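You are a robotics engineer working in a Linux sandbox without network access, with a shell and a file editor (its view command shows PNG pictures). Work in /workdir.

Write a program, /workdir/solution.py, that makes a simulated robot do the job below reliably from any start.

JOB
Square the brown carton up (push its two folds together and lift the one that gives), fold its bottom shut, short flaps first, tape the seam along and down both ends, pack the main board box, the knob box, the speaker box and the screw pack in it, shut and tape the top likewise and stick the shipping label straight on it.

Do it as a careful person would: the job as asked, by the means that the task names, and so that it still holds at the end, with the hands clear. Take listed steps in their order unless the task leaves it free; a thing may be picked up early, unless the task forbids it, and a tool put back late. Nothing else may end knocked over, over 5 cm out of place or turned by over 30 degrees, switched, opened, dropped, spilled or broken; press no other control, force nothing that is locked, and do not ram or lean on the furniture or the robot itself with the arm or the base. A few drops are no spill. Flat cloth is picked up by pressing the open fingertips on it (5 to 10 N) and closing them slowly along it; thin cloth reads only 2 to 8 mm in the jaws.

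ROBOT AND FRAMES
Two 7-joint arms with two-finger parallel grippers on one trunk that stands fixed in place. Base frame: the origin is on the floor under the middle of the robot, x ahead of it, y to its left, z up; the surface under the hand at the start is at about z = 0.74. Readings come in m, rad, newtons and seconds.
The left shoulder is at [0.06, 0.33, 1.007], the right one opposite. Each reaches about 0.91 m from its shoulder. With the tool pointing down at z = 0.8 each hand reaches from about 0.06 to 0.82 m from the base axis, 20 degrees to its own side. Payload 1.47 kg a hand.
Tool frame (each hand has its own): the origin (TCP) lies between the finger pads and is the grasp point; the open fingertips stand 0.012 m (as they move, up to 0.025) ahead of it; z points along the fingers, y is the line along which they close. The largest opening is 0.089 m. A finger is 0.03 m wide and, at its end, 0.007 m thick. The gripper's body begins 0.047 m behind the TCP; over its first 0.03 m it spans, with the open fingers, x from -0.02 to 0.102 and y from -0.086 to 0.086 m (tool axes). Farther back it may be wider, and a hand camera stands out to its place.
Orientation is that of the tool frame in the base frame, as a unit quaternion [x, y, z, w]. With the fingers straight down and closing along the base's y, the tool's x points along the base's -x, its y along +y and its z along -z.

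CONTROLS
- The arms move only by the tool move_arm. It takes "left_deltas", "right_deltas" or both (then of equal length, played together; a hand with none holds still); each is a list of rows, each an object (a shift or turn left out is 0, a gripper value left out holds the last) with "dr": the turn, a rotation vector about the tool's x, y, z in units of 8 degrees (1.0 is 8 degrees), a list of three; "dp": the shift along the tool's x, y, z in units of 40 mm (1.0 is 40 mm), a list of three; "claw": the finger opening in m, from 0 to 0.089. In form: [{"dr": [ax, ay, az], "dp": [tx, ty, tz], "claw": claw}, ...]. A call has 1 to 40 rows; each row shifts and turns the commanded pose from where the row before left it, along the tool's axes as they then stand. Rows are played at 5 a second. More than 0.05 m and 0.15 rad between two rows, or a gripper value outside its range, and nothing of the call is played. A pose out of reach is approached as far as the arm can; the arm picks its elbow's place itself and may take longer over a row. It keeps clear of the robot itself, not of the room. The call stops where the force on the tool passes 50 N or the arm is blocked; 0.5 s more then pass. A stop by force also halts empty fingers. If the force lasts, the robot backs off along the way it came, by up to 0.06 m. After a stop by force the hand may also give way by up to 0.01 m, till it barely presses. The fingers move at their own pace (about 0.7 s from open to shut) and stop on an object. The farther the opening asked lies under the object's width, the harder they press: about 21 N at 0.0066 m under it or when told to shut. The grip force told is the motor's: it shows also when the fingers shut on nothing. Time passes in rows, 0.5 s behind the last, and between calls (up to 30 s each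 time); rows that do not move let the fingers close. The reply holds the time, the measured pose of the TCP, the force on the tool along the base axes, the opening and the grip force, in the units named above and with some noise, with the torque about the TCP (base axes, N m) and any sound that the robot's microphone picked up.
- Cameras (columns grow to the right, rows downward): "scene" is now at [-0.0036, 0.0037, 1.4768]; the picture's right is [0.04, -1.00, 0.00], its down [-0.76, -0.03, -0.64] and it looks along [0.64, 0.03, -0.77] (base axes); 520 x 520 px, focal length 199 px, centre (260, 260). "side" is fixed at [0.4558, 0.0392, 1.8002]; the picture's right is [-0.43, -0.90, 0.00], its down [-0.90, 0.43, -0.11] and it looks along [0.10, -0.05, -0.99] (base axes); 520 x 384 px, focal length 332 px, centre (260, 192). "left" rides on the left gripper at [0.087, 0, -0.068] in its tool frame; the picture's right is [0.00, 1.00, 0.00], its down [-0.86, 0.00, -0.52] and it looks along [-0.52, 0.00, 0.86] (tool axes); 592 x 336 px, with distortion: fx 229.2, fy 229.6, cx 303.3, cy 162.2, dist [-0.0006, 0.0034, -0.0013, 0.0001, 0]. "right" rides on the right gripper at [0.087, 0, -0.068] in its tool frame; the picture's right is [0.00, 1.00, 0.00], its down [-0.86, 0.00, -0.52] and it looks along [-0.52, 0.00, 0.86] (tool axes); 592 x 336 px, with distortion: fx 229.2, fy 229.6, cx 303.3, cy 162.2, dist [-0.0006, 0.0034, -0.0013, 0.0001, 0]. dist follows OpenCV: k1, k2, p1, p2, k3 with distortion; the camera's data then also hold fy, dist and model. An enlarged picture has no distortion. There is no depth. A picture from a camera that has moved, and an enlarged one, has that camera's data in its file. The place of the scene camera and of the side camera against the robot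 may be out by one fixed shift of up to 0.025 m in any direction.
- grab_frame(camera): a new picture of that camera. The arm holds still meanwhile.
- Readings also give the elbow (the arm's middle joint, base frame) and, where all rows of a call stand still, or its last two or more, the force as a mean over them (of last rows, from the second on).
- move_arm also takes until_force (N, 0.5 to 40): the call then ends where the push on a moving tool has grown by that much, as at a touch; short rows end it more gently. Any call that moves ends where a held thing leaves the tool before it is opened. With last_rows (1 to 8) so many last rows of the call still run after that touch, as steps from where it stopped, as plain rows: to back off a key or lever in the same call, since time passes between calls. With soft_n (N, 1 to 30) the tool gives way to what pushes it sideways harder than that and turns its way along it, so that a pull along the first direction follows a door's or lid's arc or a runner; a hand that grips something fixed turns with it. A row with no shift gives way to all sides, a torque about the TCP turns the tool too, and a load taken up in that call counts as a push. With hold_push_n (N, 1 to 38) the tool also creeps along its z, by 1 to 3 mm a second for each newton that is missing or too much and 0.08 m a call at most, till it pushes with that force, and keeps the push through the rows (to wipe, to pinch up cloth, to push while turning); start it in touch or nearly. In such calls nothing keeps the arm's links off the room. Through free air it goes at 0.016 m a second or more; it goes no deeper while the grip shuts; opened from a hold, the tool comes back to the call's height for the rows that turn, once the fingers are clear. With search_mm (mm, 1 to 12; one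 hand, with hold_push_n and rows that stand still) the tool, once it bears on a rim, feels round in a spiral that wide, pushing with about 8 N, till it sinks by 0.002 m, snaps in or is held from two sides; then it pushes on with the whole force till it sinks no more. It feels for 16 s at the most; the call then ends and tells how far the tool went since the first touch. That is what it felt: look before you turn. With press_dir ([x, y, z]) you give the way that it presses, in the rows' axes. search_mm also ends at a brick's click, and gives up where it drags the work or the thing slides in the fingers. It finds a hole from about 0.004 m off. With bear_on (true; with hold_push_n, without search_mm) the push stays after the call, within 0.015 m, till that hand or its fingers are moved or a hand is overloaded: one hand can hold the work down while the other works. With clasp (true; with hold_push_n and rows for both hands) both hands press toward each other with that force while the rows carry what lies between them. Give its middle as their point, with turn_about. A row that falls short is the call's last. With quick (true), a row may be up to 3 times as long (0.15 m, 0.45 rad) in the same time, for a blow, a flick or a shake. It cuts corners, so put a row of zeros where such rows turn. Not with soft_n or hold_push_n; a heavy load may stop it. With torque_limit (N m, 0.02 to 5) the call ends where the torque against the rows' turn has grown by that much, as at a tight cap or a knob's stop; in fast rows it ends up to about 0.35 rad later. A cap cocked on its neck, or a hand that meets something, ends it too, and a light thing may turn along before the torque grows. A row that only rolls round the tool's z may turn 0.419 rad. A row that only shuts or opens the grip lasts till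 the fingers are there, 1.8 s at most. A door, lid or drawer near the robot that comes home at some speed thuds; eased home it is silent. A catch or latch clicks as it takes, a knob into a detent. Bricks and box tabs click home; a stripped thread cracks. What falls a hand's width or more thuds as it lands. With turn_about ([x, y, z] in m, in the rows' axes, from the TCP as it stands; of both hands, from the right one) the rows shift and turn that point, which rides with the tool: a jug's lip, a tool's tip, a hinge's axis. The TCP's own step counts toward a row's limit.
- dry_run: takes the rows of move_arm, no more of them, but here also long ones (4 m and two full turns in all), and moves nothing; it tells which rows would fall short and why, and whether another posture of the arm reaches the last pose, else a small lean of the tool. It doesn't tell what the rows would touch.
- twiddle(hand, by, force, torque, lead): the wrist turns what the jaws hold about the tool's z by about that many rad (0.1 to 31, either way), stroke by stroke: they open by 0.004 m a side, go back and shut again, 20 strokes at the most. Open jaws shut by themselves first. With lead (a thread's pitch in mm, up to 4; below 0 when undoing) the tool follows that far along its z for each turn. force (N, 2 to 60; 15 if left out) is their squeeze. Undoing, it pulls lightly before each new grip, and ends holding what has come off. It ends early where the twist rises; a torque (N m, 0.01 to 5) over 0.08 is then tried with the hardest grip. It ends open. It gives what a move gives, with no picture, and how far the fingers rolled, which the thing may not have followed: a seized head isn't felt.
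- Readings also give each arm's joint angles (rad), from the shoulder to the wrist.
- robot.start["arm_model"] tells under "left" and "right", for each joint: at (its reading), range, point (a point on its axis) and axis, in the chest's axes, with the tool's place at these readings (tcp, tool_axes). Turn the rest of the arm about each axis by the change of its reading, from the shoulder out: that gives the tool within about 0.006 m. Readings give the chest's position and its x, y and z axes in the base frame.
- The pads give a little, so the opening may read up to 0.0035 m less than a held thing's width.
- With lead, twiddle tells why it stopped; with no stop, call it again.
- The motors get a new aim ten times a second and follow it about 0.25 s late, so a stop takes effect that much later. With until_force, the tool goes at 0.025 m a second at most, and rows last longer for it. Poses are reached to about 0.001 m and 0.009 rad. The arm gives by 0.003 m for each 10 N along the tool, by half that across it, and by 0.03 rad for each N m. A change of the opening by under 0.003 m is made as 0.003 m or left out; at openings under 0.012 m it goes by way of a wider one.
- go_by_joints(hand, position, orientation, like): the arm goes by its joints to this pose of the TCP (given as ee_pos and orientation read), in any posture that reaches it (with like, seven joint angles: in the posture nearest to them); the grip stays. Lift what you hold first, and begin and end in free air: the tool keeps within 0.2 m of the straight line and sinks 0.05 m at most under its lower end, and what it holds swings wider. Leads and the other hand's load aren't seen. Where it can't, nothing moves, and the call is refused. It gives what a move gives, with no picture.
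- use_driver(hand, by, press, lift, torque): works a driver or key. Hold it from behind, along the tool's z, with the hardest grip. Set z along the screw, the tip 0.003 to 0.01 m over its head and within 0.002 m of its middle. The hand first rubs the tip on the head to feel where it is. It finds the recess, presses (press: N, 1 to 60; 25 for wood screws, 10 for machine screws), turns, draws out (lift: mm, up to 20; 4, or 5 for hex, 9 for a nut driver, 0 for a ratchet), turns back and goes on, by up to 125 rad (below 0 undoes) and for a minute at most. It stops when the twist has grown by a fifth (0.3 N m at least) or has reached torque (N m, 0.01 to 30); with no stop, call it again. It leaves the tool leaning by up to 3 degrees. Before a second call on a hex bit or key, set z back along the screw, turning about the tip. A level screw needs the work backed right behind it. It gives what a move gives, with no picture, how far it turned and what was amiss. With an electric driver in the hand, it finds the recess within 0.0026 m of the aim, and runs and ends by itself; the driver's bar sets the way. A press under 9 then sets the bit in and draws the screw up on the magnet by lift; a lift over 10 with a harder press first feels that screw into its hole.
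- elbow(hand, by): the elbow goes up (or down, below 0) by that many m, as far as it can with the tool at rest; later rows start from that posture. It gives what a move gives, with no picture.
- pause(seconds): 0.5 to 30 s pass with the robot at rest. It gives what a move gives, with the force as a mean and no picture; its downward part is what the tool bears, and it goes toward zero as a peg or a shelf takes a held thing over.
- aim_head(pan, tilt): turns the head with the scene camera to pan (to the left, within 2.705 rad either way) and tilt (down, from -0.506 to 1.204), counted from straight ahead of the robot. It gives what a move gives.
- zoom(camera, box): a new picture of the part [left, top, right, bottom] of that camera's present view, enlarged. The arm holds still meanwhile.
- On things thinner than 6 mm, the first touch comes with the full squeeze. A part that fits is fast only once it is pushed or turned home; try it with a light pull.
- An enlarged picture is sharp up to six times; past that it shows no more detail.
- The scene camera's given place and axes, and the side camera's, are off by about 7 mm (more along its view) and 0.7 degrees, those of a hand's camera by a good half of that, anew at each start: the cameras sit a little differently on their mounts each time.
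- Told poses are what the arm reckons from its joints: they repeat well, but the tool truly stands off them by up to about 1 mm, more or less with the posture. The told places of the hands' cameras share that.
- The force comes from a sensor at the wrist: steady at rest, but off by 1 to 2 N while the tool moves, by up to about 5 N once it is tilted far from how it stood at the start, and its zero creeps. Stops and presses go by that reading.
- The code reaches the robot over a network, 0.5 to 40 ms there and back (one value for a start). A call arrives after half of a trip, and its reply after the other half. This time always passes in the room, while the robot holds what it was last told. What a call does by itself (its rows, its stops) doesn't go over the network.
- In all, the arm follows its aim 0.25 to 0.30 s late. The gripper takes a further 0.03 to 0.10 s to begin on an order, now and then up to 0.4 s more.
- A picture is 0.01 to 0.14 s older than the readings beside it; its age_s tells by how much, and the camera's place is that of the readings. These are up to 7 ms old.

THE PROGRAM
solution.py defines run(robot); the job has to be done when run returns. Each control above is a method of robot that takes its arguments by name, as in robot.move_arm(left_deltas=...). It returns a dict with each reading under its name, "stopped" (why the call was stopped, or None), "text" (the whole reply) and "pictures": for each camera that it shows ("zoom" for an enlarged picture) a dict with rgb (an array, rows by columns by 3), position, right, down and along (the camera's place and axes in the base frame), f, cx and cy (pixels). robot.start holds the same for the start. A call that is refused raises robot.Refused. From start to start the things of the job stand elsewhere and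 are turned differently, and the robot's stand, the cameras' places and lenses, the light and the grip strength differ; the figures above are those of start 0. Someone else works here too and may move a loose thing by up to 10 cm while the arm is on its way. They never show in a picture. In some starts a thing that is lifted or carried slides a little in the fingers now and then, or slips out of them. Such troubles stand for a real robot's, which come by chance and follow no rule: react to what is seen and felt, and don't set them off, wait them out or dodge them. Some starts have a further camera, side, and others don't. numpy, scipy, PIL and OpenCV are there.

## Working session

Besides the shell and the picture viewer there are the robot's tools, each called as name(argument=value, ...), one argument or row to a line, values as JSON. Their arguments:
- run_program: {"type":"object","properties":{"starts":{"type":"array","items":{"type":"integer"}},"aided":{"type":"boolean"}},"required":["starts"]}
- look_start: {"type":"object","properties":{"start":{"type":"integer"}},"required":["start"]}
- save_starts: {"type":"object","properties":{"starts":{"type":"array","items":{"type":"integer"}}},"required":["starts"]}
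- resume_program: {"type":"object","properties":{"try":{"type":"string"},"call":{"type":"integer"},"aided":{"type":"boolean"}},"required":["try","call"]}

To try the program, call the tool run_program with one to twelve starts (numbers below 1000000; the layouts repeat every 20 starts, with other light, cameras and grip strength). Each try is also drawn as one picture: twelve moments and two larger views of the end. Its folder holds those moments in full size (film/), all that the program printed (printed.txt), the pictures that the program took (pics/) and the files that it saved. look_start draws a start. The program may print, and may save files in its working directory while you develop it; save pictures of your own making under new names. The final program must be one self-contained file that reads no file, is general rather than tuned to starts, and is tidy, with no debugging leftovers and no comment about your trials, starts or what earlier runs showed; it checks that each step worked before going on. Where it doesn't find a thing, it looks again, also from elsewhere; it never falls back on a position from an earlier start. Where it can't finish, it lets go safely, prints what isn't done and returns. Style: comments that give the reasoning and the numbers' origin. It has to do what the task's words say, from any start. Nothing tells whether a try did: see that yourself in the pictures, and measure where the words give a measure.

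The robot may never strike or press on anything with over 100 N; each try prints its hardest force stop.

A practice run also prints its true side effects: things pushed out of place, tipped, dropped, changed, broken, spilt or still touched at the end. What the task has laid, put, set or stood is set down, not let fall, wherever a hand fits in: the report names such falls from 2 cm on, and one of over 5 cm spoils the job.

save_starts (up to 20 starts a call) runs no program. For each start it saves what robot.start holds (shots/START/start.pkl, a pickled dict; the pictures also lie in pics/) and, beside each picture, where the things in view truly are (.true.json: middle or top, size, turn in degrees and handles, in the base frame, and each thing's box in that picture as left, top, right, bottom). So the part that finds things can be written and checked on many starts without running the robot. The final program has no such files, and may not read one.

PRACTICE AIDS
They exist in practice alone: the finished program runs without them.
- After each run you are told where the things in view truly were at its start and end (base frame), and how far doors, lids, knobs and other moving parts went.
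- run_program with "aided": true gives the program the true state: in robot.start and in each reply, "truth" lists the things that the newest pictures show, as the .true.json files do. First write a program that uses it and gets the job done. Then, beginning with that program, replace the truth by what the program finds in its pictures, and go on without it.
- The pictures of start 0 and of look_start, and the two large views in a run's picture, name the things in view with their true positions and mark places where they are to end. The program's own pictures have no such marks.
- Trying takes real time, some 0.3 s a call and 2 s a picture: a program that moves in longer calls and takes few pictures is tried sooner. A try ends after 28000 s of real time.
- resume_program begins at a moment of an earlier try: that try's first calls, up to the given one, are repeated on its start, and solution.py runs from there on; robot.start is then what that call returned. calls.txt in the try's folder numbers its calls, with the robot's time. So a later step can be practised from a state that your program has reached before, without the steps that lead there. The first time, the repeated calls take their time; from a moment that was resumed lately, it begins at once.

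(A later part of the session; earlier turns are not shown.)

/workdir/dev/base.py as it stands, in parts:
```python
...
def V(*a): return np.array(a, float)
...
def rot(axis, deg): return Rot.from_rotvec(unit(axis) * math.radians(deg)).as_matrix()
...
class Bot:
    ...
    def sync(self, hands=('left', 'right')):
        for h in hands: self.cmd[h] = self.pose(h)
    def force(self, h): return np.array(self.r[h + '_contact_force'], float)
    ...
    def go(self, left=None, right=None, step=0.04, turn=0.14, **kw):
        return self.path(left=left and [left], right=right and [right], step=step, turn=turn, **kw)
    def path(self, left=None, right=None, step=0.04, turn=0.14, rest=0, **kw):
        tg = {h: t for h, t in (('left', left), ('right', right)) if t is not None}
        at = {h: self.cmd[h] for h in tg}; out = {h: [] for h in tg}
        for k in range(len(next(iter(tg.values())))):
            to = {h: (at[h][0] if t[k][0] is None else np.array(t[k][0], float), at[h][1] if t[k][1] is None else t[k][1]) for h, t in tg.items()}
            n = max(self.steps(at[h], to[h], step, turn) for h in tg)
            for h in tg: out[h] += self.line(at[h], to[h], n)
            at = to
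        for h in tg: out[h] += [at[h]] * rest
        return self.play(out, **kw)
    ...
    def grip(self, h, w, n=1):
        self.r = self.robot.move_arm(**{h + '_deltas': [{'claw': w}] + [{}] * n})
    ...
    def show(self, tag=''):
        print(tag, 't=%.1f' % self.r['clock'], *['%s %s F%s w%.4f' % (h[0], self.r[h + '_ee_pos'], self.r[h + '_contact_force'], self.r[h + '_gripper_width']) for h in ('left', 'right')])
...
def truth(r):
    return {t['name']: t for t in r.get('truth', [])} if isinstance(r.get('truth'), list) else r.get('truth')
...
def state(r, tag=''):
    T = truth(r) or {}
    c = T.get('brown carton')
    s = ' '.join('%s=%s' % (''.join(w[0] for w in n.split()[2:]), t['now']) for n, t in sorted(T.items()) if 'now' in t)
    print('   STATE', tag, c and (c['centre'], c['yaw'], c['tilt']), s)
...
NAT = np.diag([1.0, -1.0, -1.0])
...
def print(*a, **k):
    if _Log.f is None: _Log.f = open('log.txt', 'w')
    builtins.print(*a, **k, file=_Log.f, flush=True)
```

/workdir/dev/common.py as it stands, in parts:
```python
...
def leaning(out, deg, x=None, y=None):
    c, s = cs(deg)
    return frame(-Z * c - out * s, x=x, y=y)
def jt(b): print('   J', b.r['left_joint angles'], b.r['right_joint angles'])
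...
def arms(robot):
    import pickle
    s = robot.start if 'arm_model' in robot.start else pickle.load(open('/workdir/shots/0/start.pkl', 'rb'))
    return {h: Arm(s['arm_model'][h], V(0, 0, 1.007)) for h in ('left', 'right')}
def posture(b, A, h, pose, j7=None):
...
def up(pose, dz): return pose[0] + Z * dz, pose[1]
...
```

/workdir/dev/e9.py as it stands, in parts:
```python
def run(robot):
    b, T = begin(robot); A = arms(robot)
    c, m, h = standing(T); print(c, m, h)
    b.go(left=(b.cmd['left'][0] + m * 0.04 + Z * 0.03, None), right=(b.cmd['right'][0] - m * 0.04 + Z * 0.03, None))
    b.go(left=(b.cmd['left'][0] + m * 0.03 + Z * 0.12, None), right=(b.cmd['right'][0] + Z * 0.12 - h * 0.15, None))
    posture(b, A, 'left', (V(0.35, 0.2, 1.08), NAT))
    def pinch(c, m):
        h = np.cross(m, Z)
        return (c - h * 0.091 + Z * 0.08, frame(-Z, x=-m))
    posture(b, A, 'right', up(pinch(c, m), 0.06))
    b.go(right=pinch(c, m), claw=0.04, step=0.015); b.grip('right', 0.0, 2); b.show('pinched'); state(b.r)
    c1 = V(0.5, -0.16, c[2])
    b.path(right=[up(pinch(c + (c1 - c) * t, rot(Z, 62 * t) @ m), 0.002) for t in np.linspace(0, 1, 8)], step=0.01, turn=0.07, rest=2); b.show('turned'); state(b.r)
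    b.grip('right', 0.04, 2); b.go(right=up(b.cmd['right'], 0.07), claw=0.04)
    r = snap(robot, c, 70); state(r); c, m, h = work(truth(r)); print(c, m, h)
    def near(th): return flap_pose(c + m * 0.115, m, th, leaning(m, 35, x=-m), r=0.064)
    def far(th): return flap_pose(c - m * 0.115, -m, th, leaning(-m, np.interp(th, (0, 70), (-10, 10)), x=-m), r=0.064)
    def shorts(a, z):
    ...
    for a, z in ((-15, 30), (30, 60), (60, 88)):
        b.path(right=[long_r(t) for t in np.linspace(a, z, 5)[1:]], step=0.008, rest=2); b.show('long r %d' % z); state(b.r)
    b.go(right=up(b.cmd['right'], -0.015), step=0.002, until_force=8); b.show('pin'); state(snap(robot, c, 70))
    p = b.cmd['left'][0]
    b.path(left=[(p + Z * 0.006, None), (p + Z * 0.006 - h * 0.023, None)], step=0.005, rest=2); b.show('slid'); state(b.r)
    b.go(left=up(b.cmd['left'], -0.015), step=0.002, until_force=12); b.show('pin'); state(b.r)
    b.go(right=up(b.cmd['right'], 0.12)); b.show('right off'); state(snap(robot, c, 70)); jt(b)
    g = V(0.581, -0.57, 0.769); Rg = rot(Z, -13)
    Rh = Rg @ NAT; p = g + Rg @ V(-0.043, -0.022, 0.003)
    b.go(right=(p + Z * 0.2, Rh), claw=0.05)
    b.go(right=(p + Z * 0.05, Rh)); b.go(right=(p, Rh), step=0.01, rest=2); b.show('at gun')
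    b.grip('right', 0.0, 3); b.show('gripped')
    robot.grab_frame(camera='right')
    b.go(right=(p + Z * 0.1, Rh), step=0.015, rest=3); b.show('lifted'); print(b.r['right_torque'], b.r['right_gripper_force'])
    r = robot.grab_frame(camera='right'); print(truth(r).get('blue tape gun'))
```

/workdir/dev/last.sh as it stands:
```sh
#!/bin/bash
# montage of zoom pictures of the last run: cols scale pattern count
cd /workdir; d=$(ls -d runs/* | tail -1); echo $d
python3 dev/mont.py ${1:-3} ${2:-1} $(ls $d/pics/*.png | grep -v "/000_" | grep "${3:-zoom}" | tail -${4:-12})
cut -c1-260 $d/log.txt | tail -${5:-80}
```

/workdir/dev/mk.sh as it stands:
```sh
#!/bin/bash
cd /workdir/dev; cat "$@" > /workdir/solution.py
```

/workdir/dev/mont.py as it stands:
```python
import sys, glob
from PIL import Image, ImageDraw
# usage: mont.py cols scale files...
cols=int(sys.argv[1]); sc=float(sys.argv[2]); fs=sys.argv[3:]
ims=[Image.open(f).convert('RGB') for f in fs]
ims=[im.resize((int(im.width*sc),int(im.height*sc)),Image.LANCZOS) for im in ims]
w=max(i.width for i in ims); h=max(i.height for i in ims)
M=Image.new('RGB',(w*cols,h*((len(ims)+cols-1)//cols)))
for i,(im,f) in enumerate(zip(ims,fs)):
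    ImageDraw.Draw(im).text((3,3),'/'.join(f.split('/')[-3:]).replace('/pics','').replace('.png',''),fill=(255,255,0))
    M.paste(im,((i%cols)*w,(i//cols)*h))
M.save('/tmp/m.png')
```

```bash
cd /workdir/dev; ./last.sh 4 0.9 "" 12 100
```

```text
runs/014_start10
 t=179.5 l [0.3485, -0.0332, 0.8794] F[-0.2, -0.4, -0.5] w0.0596 r [0.5518, -0.3056, 0.8785] F[-0.2, 0.0, -0.1] w0.0596
   J [-0.721, 1.7, 1.747, 2.637, 1.079, -0.859, 1.499] [-0.185, 1.311, 0.269, 0.422, 0.199, 2.393, 1.365]
   STATE  ([0.375, -0.227, 0.879], -52.0, 90) bbf=0.1 btf=0.7 bw=91.3 lbf=0.0 ltf=0.0 lw=88.7 rbf=-0.0 rtf=0.0 rw=88.7
[ 0.448 -0.17   0.927] [-0.6157  0.788   0.    ] [ 0.788   0.6157 -0.    ]
   !! ['right hand out of reach, approached as far as the arm can: row 1 (row 1: the arm is stretched; short by 0.026 m and 0.0 rad)']
   posture left [ 0.3861 -0.5448  0.0257  2.2181  0.0135  1.4681  0.4068] 2.1828600801912439e-16
   J [0.377, -0.546, 0.033, 2.22, 0.016, 1.466, 0.405] [-0.281, 0.569, -0.002, 1.337, 0.168, 2.278, 1.012]
   posture right [ 0.3447 -0.4964 -0.0208  2.2208 -0.0099  1.4171  1.2356] 2.67736198458902e-16
   J [0.377, -0.545, 0.035, 2.218, 0.016, 1.466, 0.405] [0.314, -0.499, 0.002, 2.224, 0.002, 1.414, 1.22]
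pinched t=192.0 l [0.3504, 0.1997, 1.0803] F[-0.3, -0.2, 0.2] w0.0596 r [0.3758, -0.2263, 1.0067] F[-0.1, -0.2, -0.3] w0.0000
   STATE  ([0.402, -0.154, 0.879], -72.0, 90) bbf=0.1 bw=105.0 fbf=0.1 ftf=0.8 lbf=1.4 lw=75.0 rbf=1.1 rtf=0.0 rw=75.0
turned t=197.4 l [0.3503, 0.1997, 1.0803] F[-0.2, -0.2, 0.2] w0.0596 r [0.5157, -0.2493, 1.0089] F[-0.2, 0.0, -0.2] w0.0000
   STATE  ([0.471, -0.172, 0.879], -49.0, 90) bbf=0.1 bw=108.8 fbf=0.5 ftf=0.7 lbf=1.4 lw=71.2 rbf=1.1 rtf=0.0 rw=71.2
   STATE  ([0.476, -0.164, 0.879], -47.0, 90) bbf=0.1 bw=109.3 fbf=0.6 ftf=0.7 lbf=1.4 lw=70.7 rbf=1.1 rtf=0.0 rw=70.7
[ 0.543 -0.102  0.927] [-0.682   0.7314  0.    ] [ 0.7314  0.682  -0.    ]
   J [0.672, -0.396, 0.005, 2.375, 0.148, 0.565, -0.243] [0.426, 0.361, -0.215, 1.299, -0.079, 1.403, 1.061]
short 45 t=206.2 l [0.4838, -0.0386, 0.9954] F[-0.1, -0.1, -0.1] w0.0000 r [0.5974, -0.1601, 1.0049] F[-0.2, -0.1, -0.3] w0.0000
   STATE  ([0.515, -0.183, 0.879], -67.0, 90) bbf=-0.8 bw=85.5 fbf=-1.4 ftf=1.3 lbf=1.4 ltf=0.0 lw=94.5 rbf=27.1 rw=94.5
short 90 t=208.9 l [0.4991, -0.0544, 0.9574] F[-0.3, -0.3, 0.0] w0.0000 r [0.581, -0.1422, 0.9559] F[0.3, 0.2, 1.3] w0.0000
   STATE  ([0.528, -0.204, 0.879], -64.0, 90) bbf=-0.8 bw=85.8 fbf=-1.4 ftf=1.2 lbf=1.5 ltf=0.0 lw=94.2 rbf=27.8 rw=94.2
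short 125 t=211.7 l [0.4974, -0.0525, 0.9233] F[-0.2, -0.6, -0.1] w0.0000 r [0.5846, -0.1453, 0.9275] F[-0.9, 0.8, 4.4] w0.0000
   STATE  ([0.538, -0.229, 0.897], -62.0, 90) bbf=-0.8 btf=1.3 bw=88.5 fbf=-1.4 ftf=0.5 lbf=1.3 ltf=0.0 lw=91.5 rbf=61.3
   J [0.661, 0.145, 0.08, 2.271, 0.307, 0.122, -0.374] [0.443, 0.38, -0.19, 1.658, 0.227, 1.192, 0.988]
short 60 t=223.4 l [0.4924, -0.0468, 0.9818] F[-0.3, -0.4, -0.2] w0.0000 r [0.5883, -0.1506, 0.9901] F[-0.2, -0.1, -0.4] w0.0000
   STATE  ([0.529, -0.214, 0.879], -63.0, 90) bbf=-0.8 bw=89.4 fbf=-1.4 ftf=1.2 lbf=0.9 ltf=0.0 lw=90.6 rbf=35.2 rw=90.6
   J [0.478, 0.051, -0.031, 1.806, 0.206, 0.885, 1.094] [0.443, 0.026, -0.028, 1.833, 0.099, 1.038, -0.375]
   !! ['stopped in row 2 (right hand): the held thing left the tool; the commanded pose is now the measured one']
hold t=230.2 l [0.5754, 0.0515, 1.0204] F[-0.1, -0.4, -0.2] w0.0000 r [0.5557, -0.0946, 0.9929] F[0.0, -0.5, 9.1] w0.0851
   STATE  ([0.504, -0.177, 0.905], -64.0, 90) bbf=-0.8 bw=88.5 fbf=-1.4 ftf=2.9 lbf=42.9 ltf=0.0 lw=91.5 rbf=37.9 rw=91.5
long 10 t=232.3 l [0.5508, 0.0289, 1.0267] F[-0.2, -0.4, 0.1] w0.0000 r [0.5559, -0.0947, 0.9935] F[0.3, -0.5, 9.2] w0.0857
   STATE  ([0.504, -0.177, 0.905], -64.0, 90) bbf=-0.8 bw=88.5 fbf=-1.3 ftf=2.8 lbf=42.6 ltf=0.0 lw=91.5 rbf=37.4 rw=91.5
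long 30 t=234.5 l [0.5328, 0.0122, 1.0189] F[-0.2, -0.4, 0.0] w0.0000 r [0.5541, -0.0946, 0.9863] F[0.1, -0.2, -0.3] w0.0860
   STATE  ([0.475, -0.145, 0.879], -77.0, 90) bbf=-0.8 btf=-0.6 bw=93.2 fbf=-1.3 ftf=1.4 lbf=15.4 ltf=-0.0 lw=86.8 rbf=35.1 rw=86.8
long 45 t=236.7 l [0.5206, 0.0003, 1.0076] F[0.0, -0.4, -0.1] w0.0000 r [0.5542, -0.0946, 0.9864] F[-0.1, 0.0, -0.4] w0.0860
   STATE  ([0.475, -0.145, 0.879], -77.0, 90) bbf=-0.8 btf=-0.6 bw=93.2 fbf=-1.3 ftf=1.4 lbf=15.4 ltf=-0.0 lw=86.8 rbf=35.1 rw=86.8
long 60 t=238.8 l [0.5101, -0.0095, 0.9939] F[-0.2, -0.6, 0.1] w0.0000 r [0.5542, -0.0947, 0.9864] F[0.0, -0.1, -0.3] w0.0860
   STATE  ([0.475, -0.145, 0.879], -77.0, 90) bbf=-0.8 btf=-0.6 bw=93.2 fbf=-1.3 ftf=1.4 lbf=15.4 ltf=-0.0 lw=86.8 rbf=35.1 rw=86.8
   STATE  ([0.475, -0.145, 0.879], -77.0, 90) bbf=-0.8 btf=-0.6 bw=93.2 fbf=-1.3 ftf=1.4 lbf=15.4 ltf=-0.0 lw=86.8 rbf=35.1 rw=86.8
long 88 t=243.1 l [0.4987, -0.0196, 0.9568] F[-0.2, -0.5, -0.1] w0.0000 r [0.535, -0.1081, 1.0686] F[-0.3, -0.1, 0.1] w0.0860
   STATE  ([0.477, -0.161, 0.879], -75.0, 90) bbf=-0.8 bw=93.0 fbf=-1.3 ftf=1.3 lbf=21.4 ltf=-0.0 lw=87.0 rbf=35.1 rw=87.0
pin t=245.3 l [0.4985, -0.0196, 0.9431] F[-0.2, 0.0, 1.2] w0.0000 r [0.535, -0.1081, 1.0686] F[0.0, 0.0, -0.2] w0.0860
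   STATE  ([0.479, -0.166, 0.879], -74.0, 90) bbf=-0.8 btf=-0.5 bw=93.0 fbf=-1.3 ftf=1.3 lbf=21.4 ltf=-0.0 lw=87.0 rbf=35.1
long r 30 t=250.5 l [0.4984, -0.0193, 0.9421] F[-0.1, 0.1, 0.0] w0.0000 r [0.4926, -0.161, 1.009] F[-0.6, -0.4, -0.3] w0.0000
   STATE  ([0.521, -0.159, 0.879], -61.0, 90) bbf=-2.0 bw=96.4 fbf=-0.2 ftf=0.3 lbf=21.3 ltf=-0.0 lw=83.6 rbf=35.0 rw=83.6
long r 60 t=253.0 l [0.4987, -0.0192, 0.9418] F[0.9, 0.9, -1.1] w0.0000 r [0.5173, -0.1392, 0.9812] F[-2.7, -1.7, 1.1] w0.0000
   STATE  ([0.546, -0.145, 0.879], -70.0, 90) bbf=-1.4 bw=88.5 fbf=0.1 ftf=0.3 lbf=21.2 ltf=-0.0 lw=91.5 rbf=35.0 rw=91.5
long r 88 t=255.0 l [0.4986, -0.0193, 0.9423] F[0.7, 0.5, 0.1] w0.0000 r [0.5248, -0.1314, 0.9528] F[-2.5, -1.6, 0.8] w0.0000
   STATE  ([0.558, -0.141, 0.879], -64.0, 90) bbf=-1.4 bw=93.6 fbf=-1.3 ftf=0.0 lbf=21.2 ltf=-0.0 lw=86.4 rbf=35.0 rw=86.4
pin t=257.1 l [0.4985, -0.0193, 0.942] F[0.4, -0.1, -0.3] w0.0000 r [0.5244, -0.1315, 0.9386] F[-0.9, -0.3, 0.4] w0.0000
   STATE  ([0.558, -0.141, 0.879], -64.0, 90) bbf=-1.4 bw=93.6 fbf=-1.5 ftf=-0.0 lbf=21.2 ltf=-0.0 lw=86.4 rbf=35.0 rw=86.4
slid t=259.5 l [0.4819, -0.035, 0.9478] F[0.3, 1.4, 0.1] w0.0000 r [0.5243, -0.1324, 0.9375] F[-1.1, -2.4, -0.6] w0.0000
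   STATE  ([0.563, -0.141, 0.879], -52.0, 90) bbf=-1.4 bw=95.6 fbf=-4.7 ftf=-0.0 lbf=21.2 ltf=-0.0 lw=84.4 rbf=35.0 rw=84.4
pin t=261.6 l [0.4813, -0.0348, 0.9333] F[-0.4, 1.4, 0.6] w0.0000 r [0.5244, -0.1321, 0.938] F[-1.0, -1.7, -0.1] w0.0000
   STATE  ([0.565, -0.142, 0.879], -51.0, 90) bbf=-1.4 bw=95.3 fbf=-4.0 ftf=-0.0 lbf=21.4 ltf=-0.0 lw=84.7 rbf=35.0 rw=84.7
right off t=262.8 l [0.4817, -0.0357, 0.9329] F[0.0, -0.4, -0.2] w0.0000 r [0.5251, -0.131, 1.0578] F[-0.2, 0.0, -0.5] w0.0000
   STATE  ([0.57, -0.142, 0.879], -47.0, 90) bbf=-1.3 bw=95.4 fbf=0.2 ftf=-0.0 lbf=21.3 ltf=-0.0 lw=84.6 rbf=35.0 rw=84.6
   J [0.611, 0.089, 0.098, 2.206, 0.094, 0.417, 1.381] [0.424, -0.202, -0.07, 2.136, 0.201, 0.817, -0.506]
at gun t=269.4 l [0.482, -0.0355, 0.9333] F[-0.1, -0.5, -0.1] w0.0000 r [0.5321, -0.584, 0.7685] F[0.0, 0.2, -0.2] w0.0504
gripped t=271.6 l [0.482, -0.0355, 0.9333] F[-0.1, -0.5, -0.2] w0.0000 r [0.5326, -0.5839, 0.7695] F[-0.3, 2.1, 3.4] w0.0220
lifted t=274.3 l [0.482, -0.0356, 0.9333] F[-0.1, -0.5, -0.1] w0.0000 r [0.533, -0.5832, 0.8689] F[0.3, -0.1, -3.4] w0.0220
[-0.11, 0.22, -0.05] 25.0
{'name': 'blue tape gun', 'centre': [0.587, -0.578, 0.844], 'size': [0.307, 0.125, 0.058], 'yaw': -13.0, 'tilt': 33, 'foot_top_z': [0.735, 0.952], 'handles': [[0.507, -0.577, 0.895]]}
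```

View /tmp/m.png

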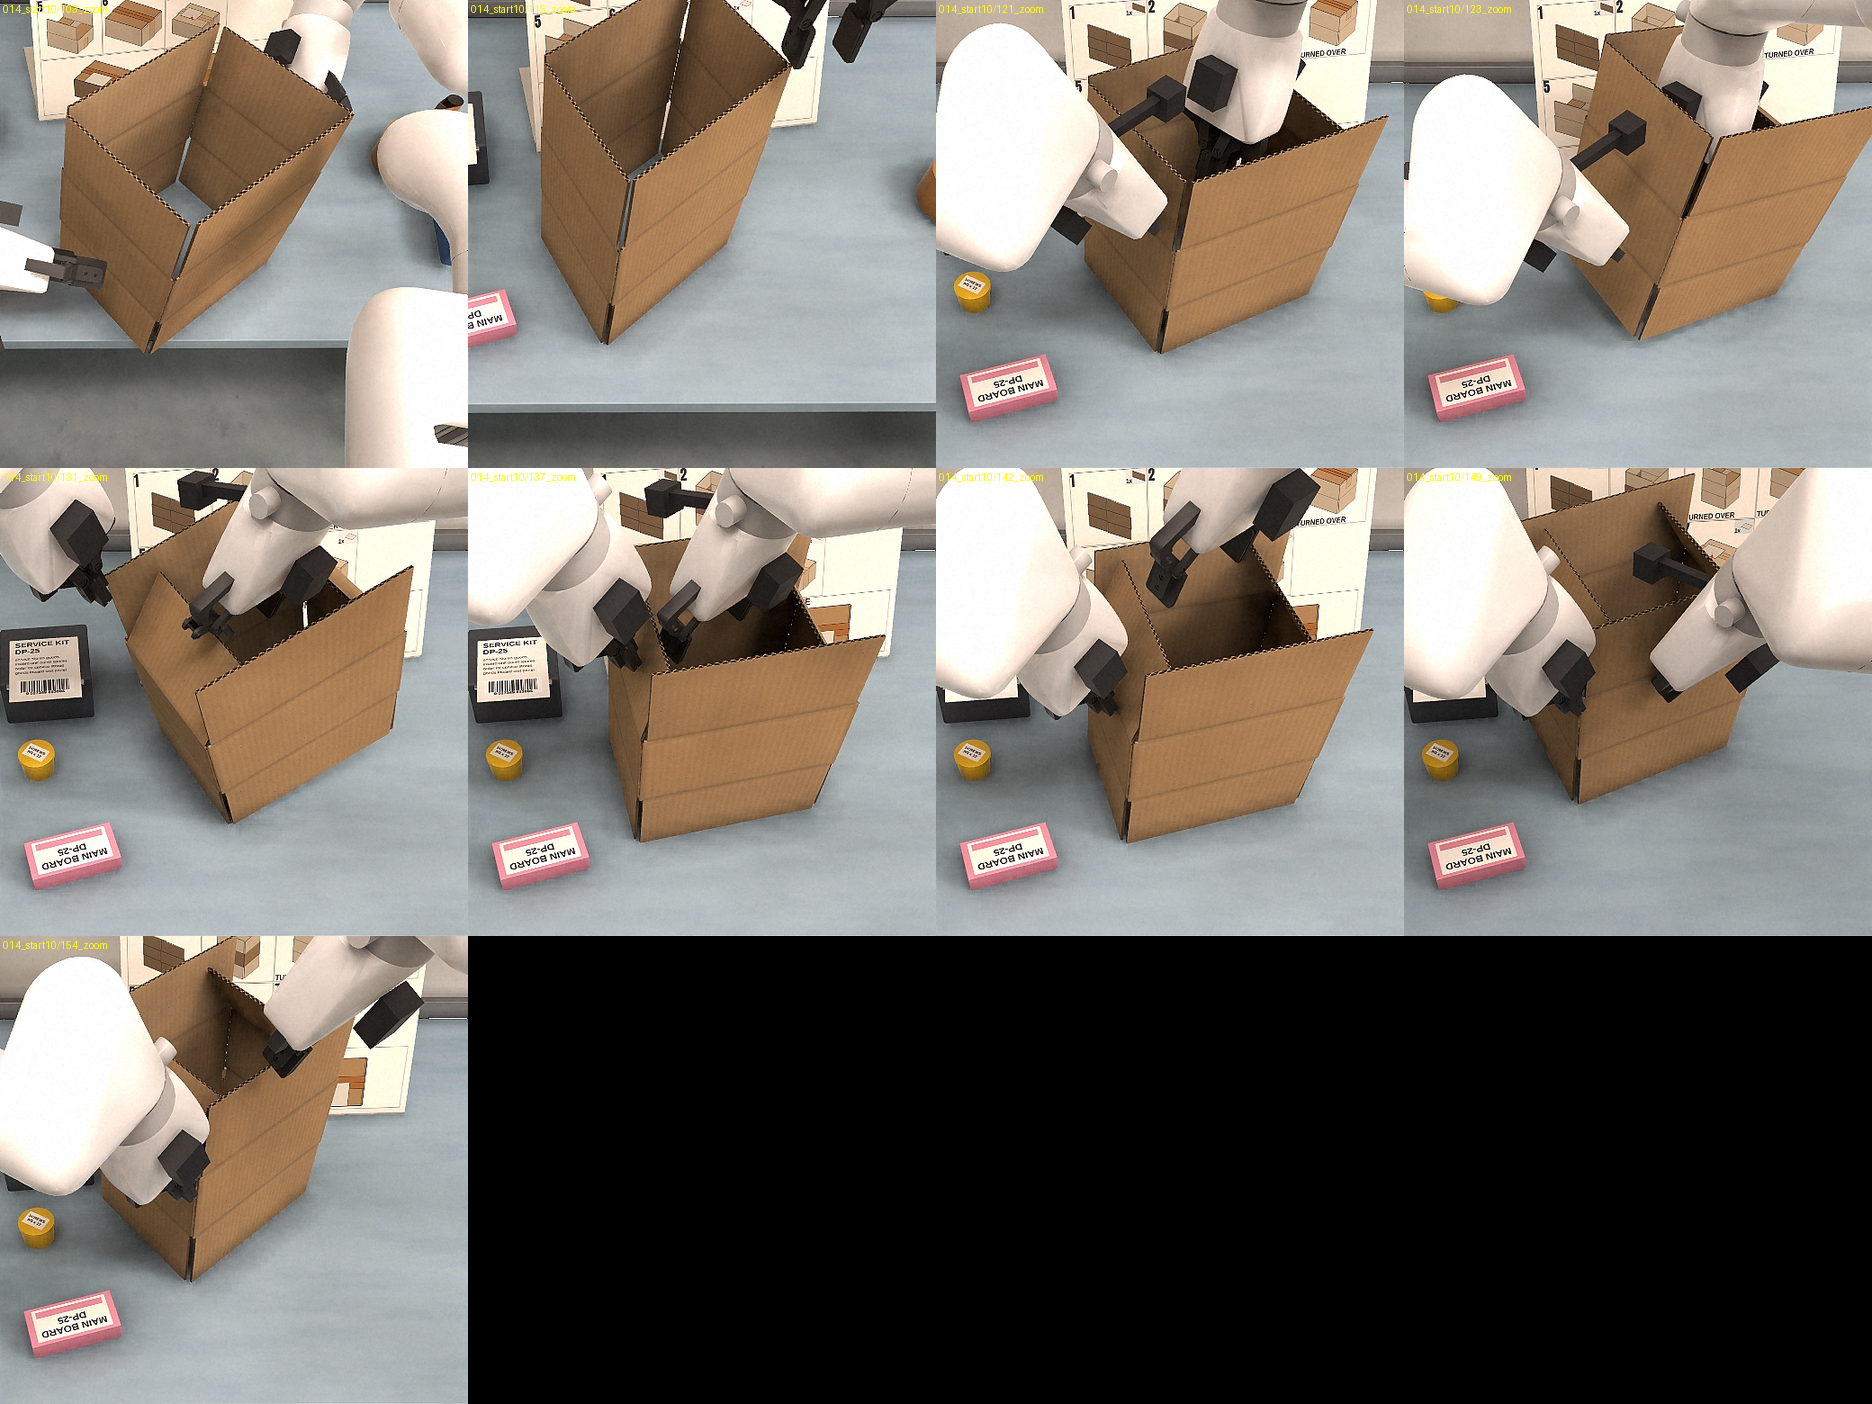

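```bash
cd /workdir/dev; python3 - <<'EOF'
s=open('base.py').read()
s=s.replace("""        tg = {h: t for h, t in (('left', left), ('right', right)) if t is not None}
""","""        tg = {h: t for h, t in (('left', left), ('right', right)) if t is not None}
        for h in tg:
            if np.linalg.norm(self.force(h)) < 1.2: self.sync([h])
""")
open('base.py','w').write(s)
EOF
cat > e10.py <<'EOF'
def run(robot):
    b = Bot(robot); A = arms(robot)
    posture(b, A, 'right', (V(0.45, -0.55, 1.0), NAT))
    def gun():
        r = robot.grab_frame(camera='right'); t = truth(r).get('blue tape gun') or truth(robot.grab_frame(camera='scene'))['blue tape gun']
        print('   GUN', t['centre'], t['yaw'], t['tilt'], b.r['right_torque'], b.r['right_gripper_force'], b.r['right_gripper_width'], b.r['right_contact_force']); return t
    for u, dz in ((-0.043, 0.012), (-0.043, 0.007), (-0.043, 0.003), (-0.043, -0.001), (-0.043, -0.003), (-0.036, 0.003), (-0.06, 0.003)):
        t = gun(); Rg = rot(Z, t['yaw']); g = V(*t['centre']); print('grip', u, dz)
        Rh = Rg @ NAT; p = g + Rg @ V(u, -0.022, dz)
        b.go(right=(p + Z * 0.06, Rh), claw=0.04); b.go(right=(p, Rh), step=0.012, rest=2)
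        b.grip('right', 0.0, 3); b.show('gripped'); gun()
        b.go(right=(p + Z * 0.04, Rh), step=0.005, rest=3); gun()
        b.r = robot.pause(seconds=10); gun()
        b.go(right=(p, Rh), step=0.005, rest=2); gun()
        b.grip('right', 0.04, 2); b.go(right=(p + Z * 0.06, Rh))
EOF
./mk.sh base.py kin.py common.py e10.py
```

```text
(no output)
```

run_program(
  starts=[10],
  aided=true,
)

```text
start 10: the program ran to its end; ended at 167 s after 92 calls; force stops 0; side effects: none; picture: runs/015_start10/film.png
truly, at the start (base frame, m): brown carton middle [0.445, -0.116, 0.742], turned -88.0 degrees; main board box middle [0.423, 0.09, 0.753], turned 17.0 degrees; brown carton inside top [0.403, -0.117, 0.833], turned -88.0 degrees; knob box middle [0.45, 0.229, 0.754], turned 26.0 degrees; speaker box middle [0.584, 0.296, 0.755], turned 97.0 degrees; screw pack middle [0.566, 0.136, 0.756], turned -119.0 degrees; shipping label middle [0.676, 0.129, 0.815], turned -84.0 degrees; brown carton left wall middle [0.444, -0.091, 0.749], turned to 2.0 degrees (shut 90.0, open 0.0); brown carton left bottom flap middle [0.354, -0.094, 0.749], turned to 0.0 degrees (shut 90.0, open 0.0); brown carton front bottom flap middle [0.351, -0.119, 0.742], turned to 0.0 degrees (shut 90.0, open 0.0); brown carton left top flap middle [0.534, -0.087, 0.749], turned to 0.0 degrees (shut 90.0, open 0.0); brown carton front top flap middle [0.539, -0.112, 0.742], turned to 0.0 degrees (shut 90.0, open 0.0); brown carton back wall middle [0.452, -0.295, 0.752], turned to 178.0 degrees (shut 90.0, open 0.0); brown carton back bottom flap middle [0.358, -0.299, 0.752], turned to 0.0 degrees (shut 90.0, open 0.0); brown carton back top flap middle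 [0.546, -0.292, 0.752], turned to 0.0 degrees (shut 90.0, open 0.0); label feeder middle [0.702, 0.131, 0.777], turned -84.0 degrees
truly, at the end (base frame, m): brown carton middle [0.445, -0.116, 0.742], turned -88.0 degrees; main board box middle [0.423, 0.09, 0.753], turned 17.0 degrees; brown carton inside top [0.403, -0.117, 0.833], turned -88.0 degrees; knob box middle [0.45, 0.229, 0.754], turned 26.0 degrees; speaker box middle [0.584, 0.296, 0.755], turned 97.0 degrees; screw pack middle [0.566, 0.136, 0.756], turned -119.0 degrees; shipping label middle [0.676, 0.129, 0.815], turned -84.0 degrees; blue tape gun middle [0.579, -0.609, 0.769], turned -13.0 degrees; brown carton right top flap middle [0.543, -0.317, 0.745], turned to -0.0 degrees (shut 90.0, open 0.0); brown carton right wall middle [0.453, -0.321, 0.745], turned to 2.0 degrees (shut 90.0, open 0.0); brown carton back top flap middle [0.546, -0.292, 0.752], turned to 0.0 degrees (shut 90.0, open 0.0); brown carton back wall middle [0.452, -0.295, 0.752], turned to 178.0 degrees (shut 90.0, open 0.0); brown carton right bottom flap middle [0.363, -0.324, 0.745], turned to -0.0 degrees (shut 90.0, open 0.0); brown carton back bottom flap middle [0.358, -0.299, 0.752], turned to 0.0 degrees (shut 90.0, open 0.0); label feeder middle [0.702, 0.131, 0.777], turned -84.0 degrees; brown carton left wall middle [0.444, -0.091, 0.749], turned to 2.0 degrees (shut 90.0, open 0.0)
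truly, parts that move: brown carton left wall turns from 90 (shut) to 0 (open) degrees: 2 at the start, 2 to 2 on the way, 2 at the end; brown carton left bottom flap turns from 90 (shut) to 0 (open) degrees: 0 at the start, 0 to 0 on the way, 0 at the end; brown carton front bottom flap turns from 90 (shut) to 0 (open) degrees: 0 at the start, 0 to 0 on the way, 0 at the end; brown carton left top flap turns from 90 (shut) to 0 (open) degrees: 0 at the start, 0 to 0 on the way, 0 at the end; brown carton front top flap turns from 90 (shut) to 0 (open) degrees: 0 at the start, 0 to 0 on the way, 0 at the end; brown carton back wall turns from 90 (shut) to 0 (open) degrees: 178 at the start, 178 to 178 on the way, 178 at the end; brown carton back bottom flap turns from 90 (shut) to 0 (open) degrees: 0 at the start, 0 to 0 on the way, 0 at the end; brown carton back top flap turns from 90 (shut) to 0 (open) degrees: 0 at the start, 0 to 0 on the way, 0 at the end
```

```bash
cd /workdir/dev; ./last.sh 4 0.75 "right" 12 100
```

```text
runs/015_start10
   posture right [-0.6083 -0.0927  0.0912  2.0481  0.0092  1.1857 -0.5209] 2.290740907482762e-16
   J [0.675, -0.307, -0.251, 2.047, -0.075, 1.391, -2.693] [-0.564, -0.091, 0.047, 2.046, 0.005, 1.189, -0.522]
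   GUN [0.581, -0.57, 0.769] -13.0 0 [-0.01, -0.01, -0.01] 0.1 0.0887 [-0.1, 0.0, -0.3]
grip -0.043 0.012
gripped t=8.7 l [0.4243, 0.1852, 1.0707] F[-0.1, -0.1, 0.0] w0.0887 r [0.5343, -0.5822, 0.7812] F[0.5, -0.1, -0.1] w0.0220
   GUN [0.58, -0.576, 0.769] -13.0 0 [-0.11, -0.01, 0.01] 24.7 0.022 [0.5, -0.1, -0.1]
   GUN [0.58, -0.575, 0.808] -13.0 0 [-0.02, 0.33, -0.01] 25.7 0.022 [0.3, 0.0, -4.4]
   GUN [0.58, -0.575, 0.808] -13.0 1 [-0.02, 0.32, -0.01] 25.1 0.022 [0.1, 0.0, -4.4]
   GUN [0.581, -0.575, 0.769] -13.0 0 [-0.11, 0.2, 0.0] 24.3 0.022 [0.3, 0.2, -3.3]
   GUN [0.581, -0.575, 0.769] -13.0 0 [-0.02, 0.04, 0.0] 0.1 0.0396 [0.3, 0.1, 0.2]
grip -0.043 0.007
gripped t=31.8 l [0.4243, 0.1852, 1.0707] F[-0.1, 0.0, 0.1] w0.0887 r [0.534, -0.5873, 0.7767] F[-0.7, 0.4, 0.2] w0.0220
   GUN [0.579, -0.581, 0.769] -13.0 0 [-0.18, -0.2, 0.02] 25.1 0.022 [-0.7, 0.4, 0.2]
   GUN [0.58, -0.58, 0.808] -13.0 1 [-0.02, 0.32, -0.01] 25.3 0.022 [0.2, -0.1, -4.0]
   GUN [0.58, -0.58, 0.808] -13.0 1 [-0.04, 0.33, -0.01] 24.8 0.022 [0.2, 0.0, -4.2]
   GUN [0.58, -0.58, 0.769] -13.0 0 [-0.05, 0.18, -0.03] 25.0 0.022 [0.3, -0.6, -2.4]
   GUN [0.58, -0.58, 0.769] -13.0 0 [-0.01, 0.02, 0.0] 0.2 0.0396 [0.0, 0.1, -0.4]
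grip -0.043 0.003
gripped t=54.9 l [0.4243, 0.1852, 1.0707] F[0.0, -0.3, 0.3] w0.0887 r [0.5325, -0.5914, 0.7715] F[0.4, 0.6, 0.1] w0.0220
   GUN [0.579, -0.584, 0.769] -12.0 0 [-0.07, -0.13, 0.11] 24.8 0.022 [0.4, 0.6, 0.1]
   GUN [0.581, -0.585, 0.807] -13.0 4 [-0.02, 0.3, 0.0] 25.0 0.022 [0.0, 0.0, -4.3]
   GUN [0.584, -0.586, 0.801] -13.0 13 [-0.12, 0.06, 0.01] 24.9 0.022 [0.4, -0.1, -2.8]
   GUN [0.581, -0.585, 0.77] -13.0 1 [-0.21, -0.15, -0.03] 24.9 0.022 [-0.7, 0.2, -1.1]
   GUN [0.58, -0.585, 0.769] -13.0 0 [-0.01, -0.03, 0.0] 0.1 0.0396 [-0.2, 0.0, -0.1]
grip -0.043 -0.001
gripped t=77.7 l [0.4242, 0.1853, 1.0707] F[-0.1, -0.3, 0.4] w0.0887 r [0.534, -0.5961, 0.7693] F[-0.6, 1.3, 5.5] w0.0220
   GUN [0.581, -0.59, 0.769] -13.0 0 [0.13, 0.02, 0.05] 25.1 0.022 [-0.6, 1.3, 5.5]
   GUN [0.581, -0.591, 0.804] -13.0 4 [0.0, 0.31, -0.01] 25.0 0.022 [0.0, -0.1, -4.3]
   GUN [0.584, -0.591, 0.799] -13.0 12 [-0.06, 0.07, -0.01] 25.2 0.022 [-0.1, -0.2, -2.9]
   GUN [0.581, -0.591, 0.769] -13.0 0 [-0.09, -0.25, -0.03] 24.8 0.022 [0.6, -1.1, 2.1]
   GUN [0.58, -0.591, 0.769] -13.0 0 [0.01, 0.03, 0.0] 0.1 0.0396 [0.2, -0.1, 0.6]
grip -0.043 -0.003
gripped t=101.3 l [0.4242, 0.1853, 1.0707] F[-0.2, 0.0, 0.2] w0.0887 r [0.5353, -0.6026, 0.7694] F[2.5, 0.8, 4.6] w0.0220
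   GUN [0.581, -0.595, 0.769] -12.0 0 [0.01, -0.04, 0.04] 24.7 0.022 [2.5, 0.8, 4.6]
   GUN [0.58, -0.596, 0.803] -13.0 3 [-0.01, 0.33, 0.0] 24.2 0.022 [0.3, -0.1, -4.5]
   GUN [0.583, -0.597, 0.797] -13.0 12 [-0.11, 0.12, 0.0] 24.7 0.022 [-0.2, 0.2, -2.6]
   GUN [0.581, -0.597, 0.769] -13.0 0 [0.09, -0.06, 0.04] 25.7 0.022 [0.1, -1.0, 2.9]
   GUN [0.58, -0.597, 0.769] -13.0 0 [0.05, 0.02, -0.01] 0.1 0.0396 [0.0, -0.3, -0.5]
grip -0.036 0.003
gripped t=125.0 l [0.4243, 0.1852, 1.0707] F[-0.1, -0.1, 0.2] w0.0887 r [0.54, -0.6105, 0.7734] F[-0.8, -0.1, 0.8] w0.0220
   GUN [0.579, -0.603, 0.769] -13.0 0 [0.16, 0.22, 0.04] 25.4 0.022 [-0.8, -0.1, 0.8]
   GUN [0.579, -0.602, 0.807] -13.0 0 [-0.02, 0.26, -0.01] 25.4 0.022 [-0.1, -0.1, -4.2]
   GUN [0.579, -0.602, 0.807] -13.0 0 [-0.03, 0.26, -0.01] 24.9 0.022 [-0.1, 0.0, -4.3]
   GUN [0.579, -0.603, 0.769] -13.0 0 [0.03, 0.27, 0.01] 24.5 0.022 [-0.2, 0.1, -0.6]
   GUN [0.579, -0.603, 0.769] -13.0 0 [0.03, 0.0, 0.0] 0.0 0.0396 [-0.2, -0.2, -0.6]
grip -0.06 0.003
gripped t=148.1 l [0.4243, 0.1852, 1.0707] F[-0.3, 0.0, 0.1] w0.0887 r [0.5155, -0.6102, 0.7726] F[0.2, -0.6, 0.0] w0.0220
   GUN [0.578, -0.607, 0.769] -13.0 0 [-0.13, -0.1, 0.0] 24.6 0.022 [0.2, -0.6, 0.0]
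   GUN [0.578, -0.609, 0.808] -13.0 0 [0.04, 0.36, 0.0] 25.1 0.022 [0.0, -0.3, -4.2]
   GUN [0.578, -0.609, 0.808] -13.0 0 [0.01, 0.36, 0.0] 24.8 0.022 [0.0, -0.1, -4.2]
   GUN [0.579, -0.609, 0.769] -13.0 0 [-0.03, 0.34, 0.01] 25.4 0.022 [0.3, 0.0, -3.2]
```

View /tmp/m.png

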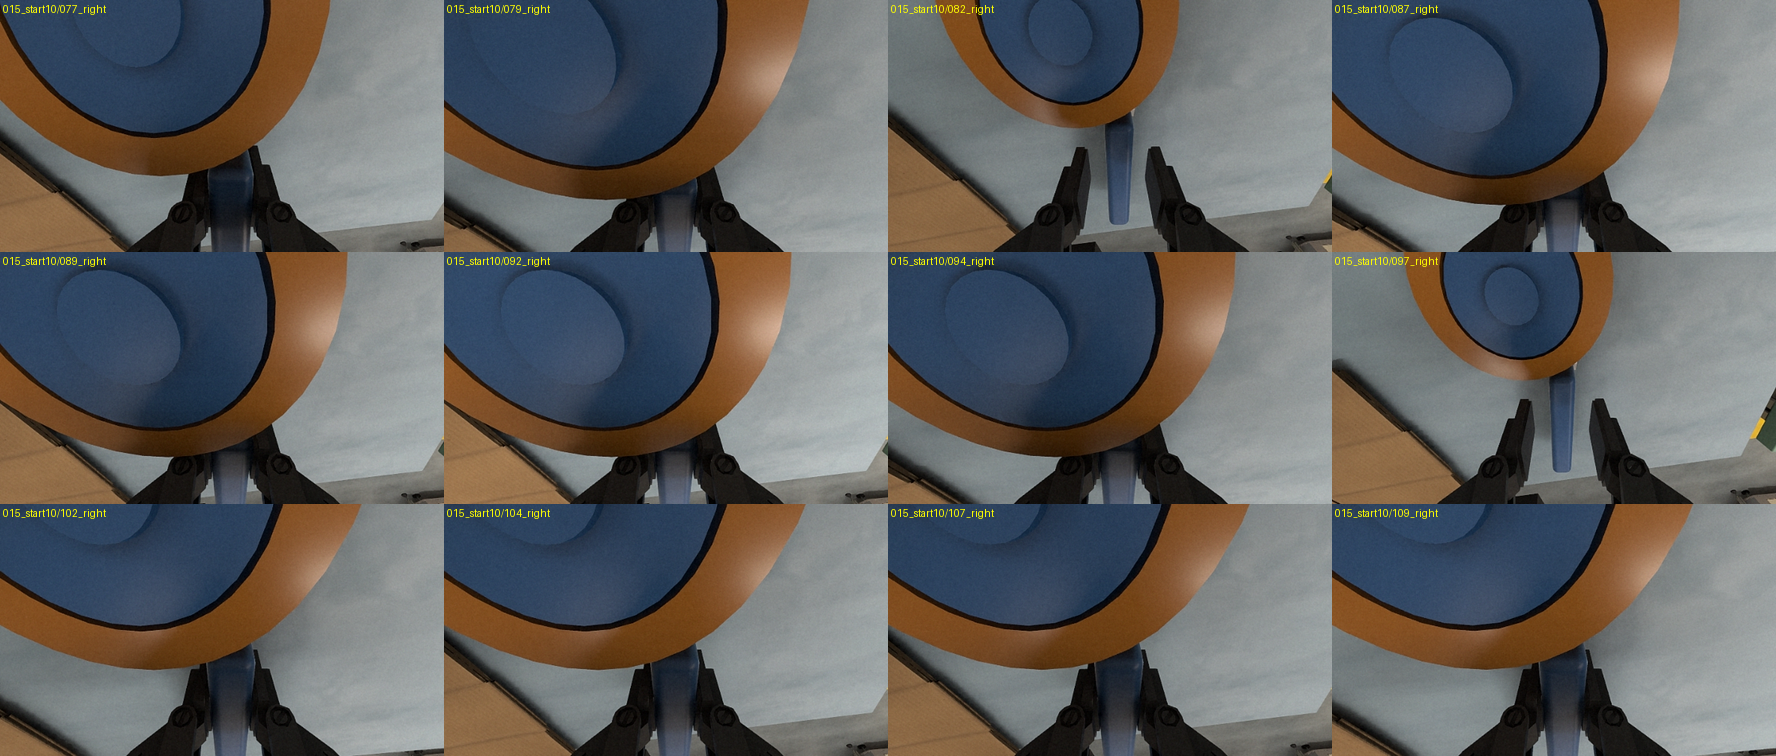

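```bash
cd /workdir
cd dev; python3 - <<'EOF'
s=open('e9.py').read()
s=s.replace("""    b.go(left=(b.cmd['left'][0] + m * 0.04 + Z * 0.03, None), right=(b.cmd['right'][0] - m * 0.04 + Z * 0.03, None))
    b.go(left=(b.cmd['left'][0] + m * 0.03 + Z * 0.12, None), right=(b.cmd['right'][0] + Z * 0.12 - h * 0.15, None))
""","""    b.go(left=(b.cmd['left'][0] + m * 0.04 + Z * 0.03, None), right=(c - m * 0.2 - h * 0.02, leaning(-m, 5, x=-m)))
    b.go(left=(b.cmd['left'][0] + m * 0.03 + Z * 0.12, None), right=(b.cmd['right'][0] + Z * 0.14 - h * 0.04, None)); state(b.r)
""")
s=s.replace("posture(b, A, 'right', up(pinch(c, m), 0.06))","b.go(right=up(pinch(c, m), 0.06)); jt(b); state(b.r)")
s=s.replace("V(-0.043, -0.022, 0.003)","V(-0.04, -0.017, 0.009)").replace("claw=0.05)","claw=0.04)")
open('e9.py','w').write(s)
EOF
./mk.sh base.py kin.py common.py e9.py
```

```text
(no output)
```

resume_program(
  try="010_start10",
  call=75,
  aided=true,
)

```text
start 10: the program ran to its end; ended at 283 s after 52 calls; force stops 0; side effects: sk gun is still touched; picture: runs/016_start10/film.png
truly, at the start (base frame, m): brown carton middle [0.445, -0.116, 0.742], turned -88.0 degrees; main board box middle [0.423, 0.09, 0.753], turned 17.0 degrees; brown carton inside top [0.403, -0.117, 0.833], turned -88.0 degrees; knob box middle [0.45, 0.229, 0.754], turned 26.0 degrees; speaker box middle [0.584, 0.296, 0.755], turned 97.0 degrees; screw pack middle [0.566, 0.136, 0.756], turned -119.0 degrees; shipping label middle [0.676, 0.129, 0.815], turned -84.0 degrees; brown carton left wall middle [0.444, -0.091, 0.749], turned to 2.0 degrees (shut 90.0, open 0.0); brown carton left bottom flap middle [0.354, -0.094, 0.749], turned to 0.0 degrees (shut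 90.0, open 0.0); brown carton front bottom flap middle [0.351, -0.119, 0.742], turned to 0.0 degrees (shut 90.0, open 0.0); brown carton left top flap middle [0.534, -0.087, 0.749], turned to 0.0 degrees (shut 90.0, open 0.0); brown carton front top flap middle [0.539, -0.112, 0.742], turned to 0.0 degrees (shut 90.0, open 0.0); brown carton back wall middle [0.452, -0.295, 0.752], turned to 178.0 degrees (shut 90.0, open 0.0); brown carton back bottom flap middle [0.358, -0.299, 0.752], turned to 0.0 degrees (shut 90.0, open 0.0); brown carton back top flap middle [0.546, -0.292, 0.752], turned to 0.0 degrees (shut 90.0, open 0.0); label feeder middle [0.702, 0.131, 0.777], turned -84.0 degrees
truly, at the end (base frame, m): brown carton middle [0.486, -0.418, 0.767], turned 12.0 degrees; main board box middle [0.424, 0.083, 0.753], turned 17.0 degrees; brown carton inside top [0.491, -0.438, 0.866], turned 12.0 degrees; knob box middle [0.45, 0.229, 0.754], turned 26.0 degrees; speaker box middle [0.584, 0.296, 0.755], turned 97.0 degrees; screw pack middle [0.566, 0.136, 0.756], turned -119.0 degrees; shipping label middle [0.676, 0.129, 0.815], turned -84.0 degrees; brown carton front bottom flap middle [0.506, -0.507, 0.788], turned to 0.7 degrees (shut 90.0, open 0.0); blue tape gun middle [0.584, -0.572, 0.769], turned -11.0 degrees; brown carton right top flap middle [0.579, -0.287, 0.837], turned to 1.3 degrees (shut 90.0, open 0.0); brown carton back top flap middle [0.464, -0.288, 0.926], turned to -0.7 degrees (shut 90.0, open 0.0); brown carton right bottom flap middle [0.565, -0.429, 0.869], turned to 83.1 degrees (shut 90.0, open 0.0); brown carton left bottom flap middle [0.425, -0.475, 0.869], turned to 64.2 degrees (shut 90.0, open 0.0); brown carton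 back bottom flap middle [0.504, -0.467, 0.967], turned to -0.8 degrees (shut 90.0, open 0.0); brown carton right wall middle [0.599, -0.372, 0.857], turned to 87.9 degrees (shut 90.0, open 0.0); brown carton back wall middle [0.484, -0.377, 0.946], turned to 92.1 degrees (shut 90.0, open 0.0)
truly, parts that move: brown carton left wall turns from 90 (shut) to 0 (open) degrees: 2 at the start, 2 to 113.6 on the way, 87.8 at the end; brown carton left bottom flap turns from 90 (shut) to 0 (open) degrees: 0 at the start, 0 to 110.2 on the way, 64.2 at the end; brown carton front bottom flap turns from 90 (shut) to 0 (open) degrees: 0 at the start, -1.5 to 5.7 on the way, 0.7 at the end; brown carton left top flap turns from 90 (shut) to 0 (open) degrees: 0 at the start, 0 to 0 on the way, 0 at the end; brown carton front top flap turns from 90 (shut) to 0 (open) degrees: 0 at the start, -1.8 to 3.6 on the way, 0.9 at the end; brown carton back wall turns from 90 (shut) to 0 (open) degrees: 178 at the start, 66.4 to 178 on the way, 92.1 at the end; brown carton back bottom flap turns from 90 (shut) to 0 (open) degrees: 0 at the start, -1.2 to 2.7 on the way, -0.8 at the end; brown carton back top flap turns from 90 (shut) to 0 (open) degrees: 0 at the start, -1.9 to 1.8 on the way, -0.7 at the end
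```

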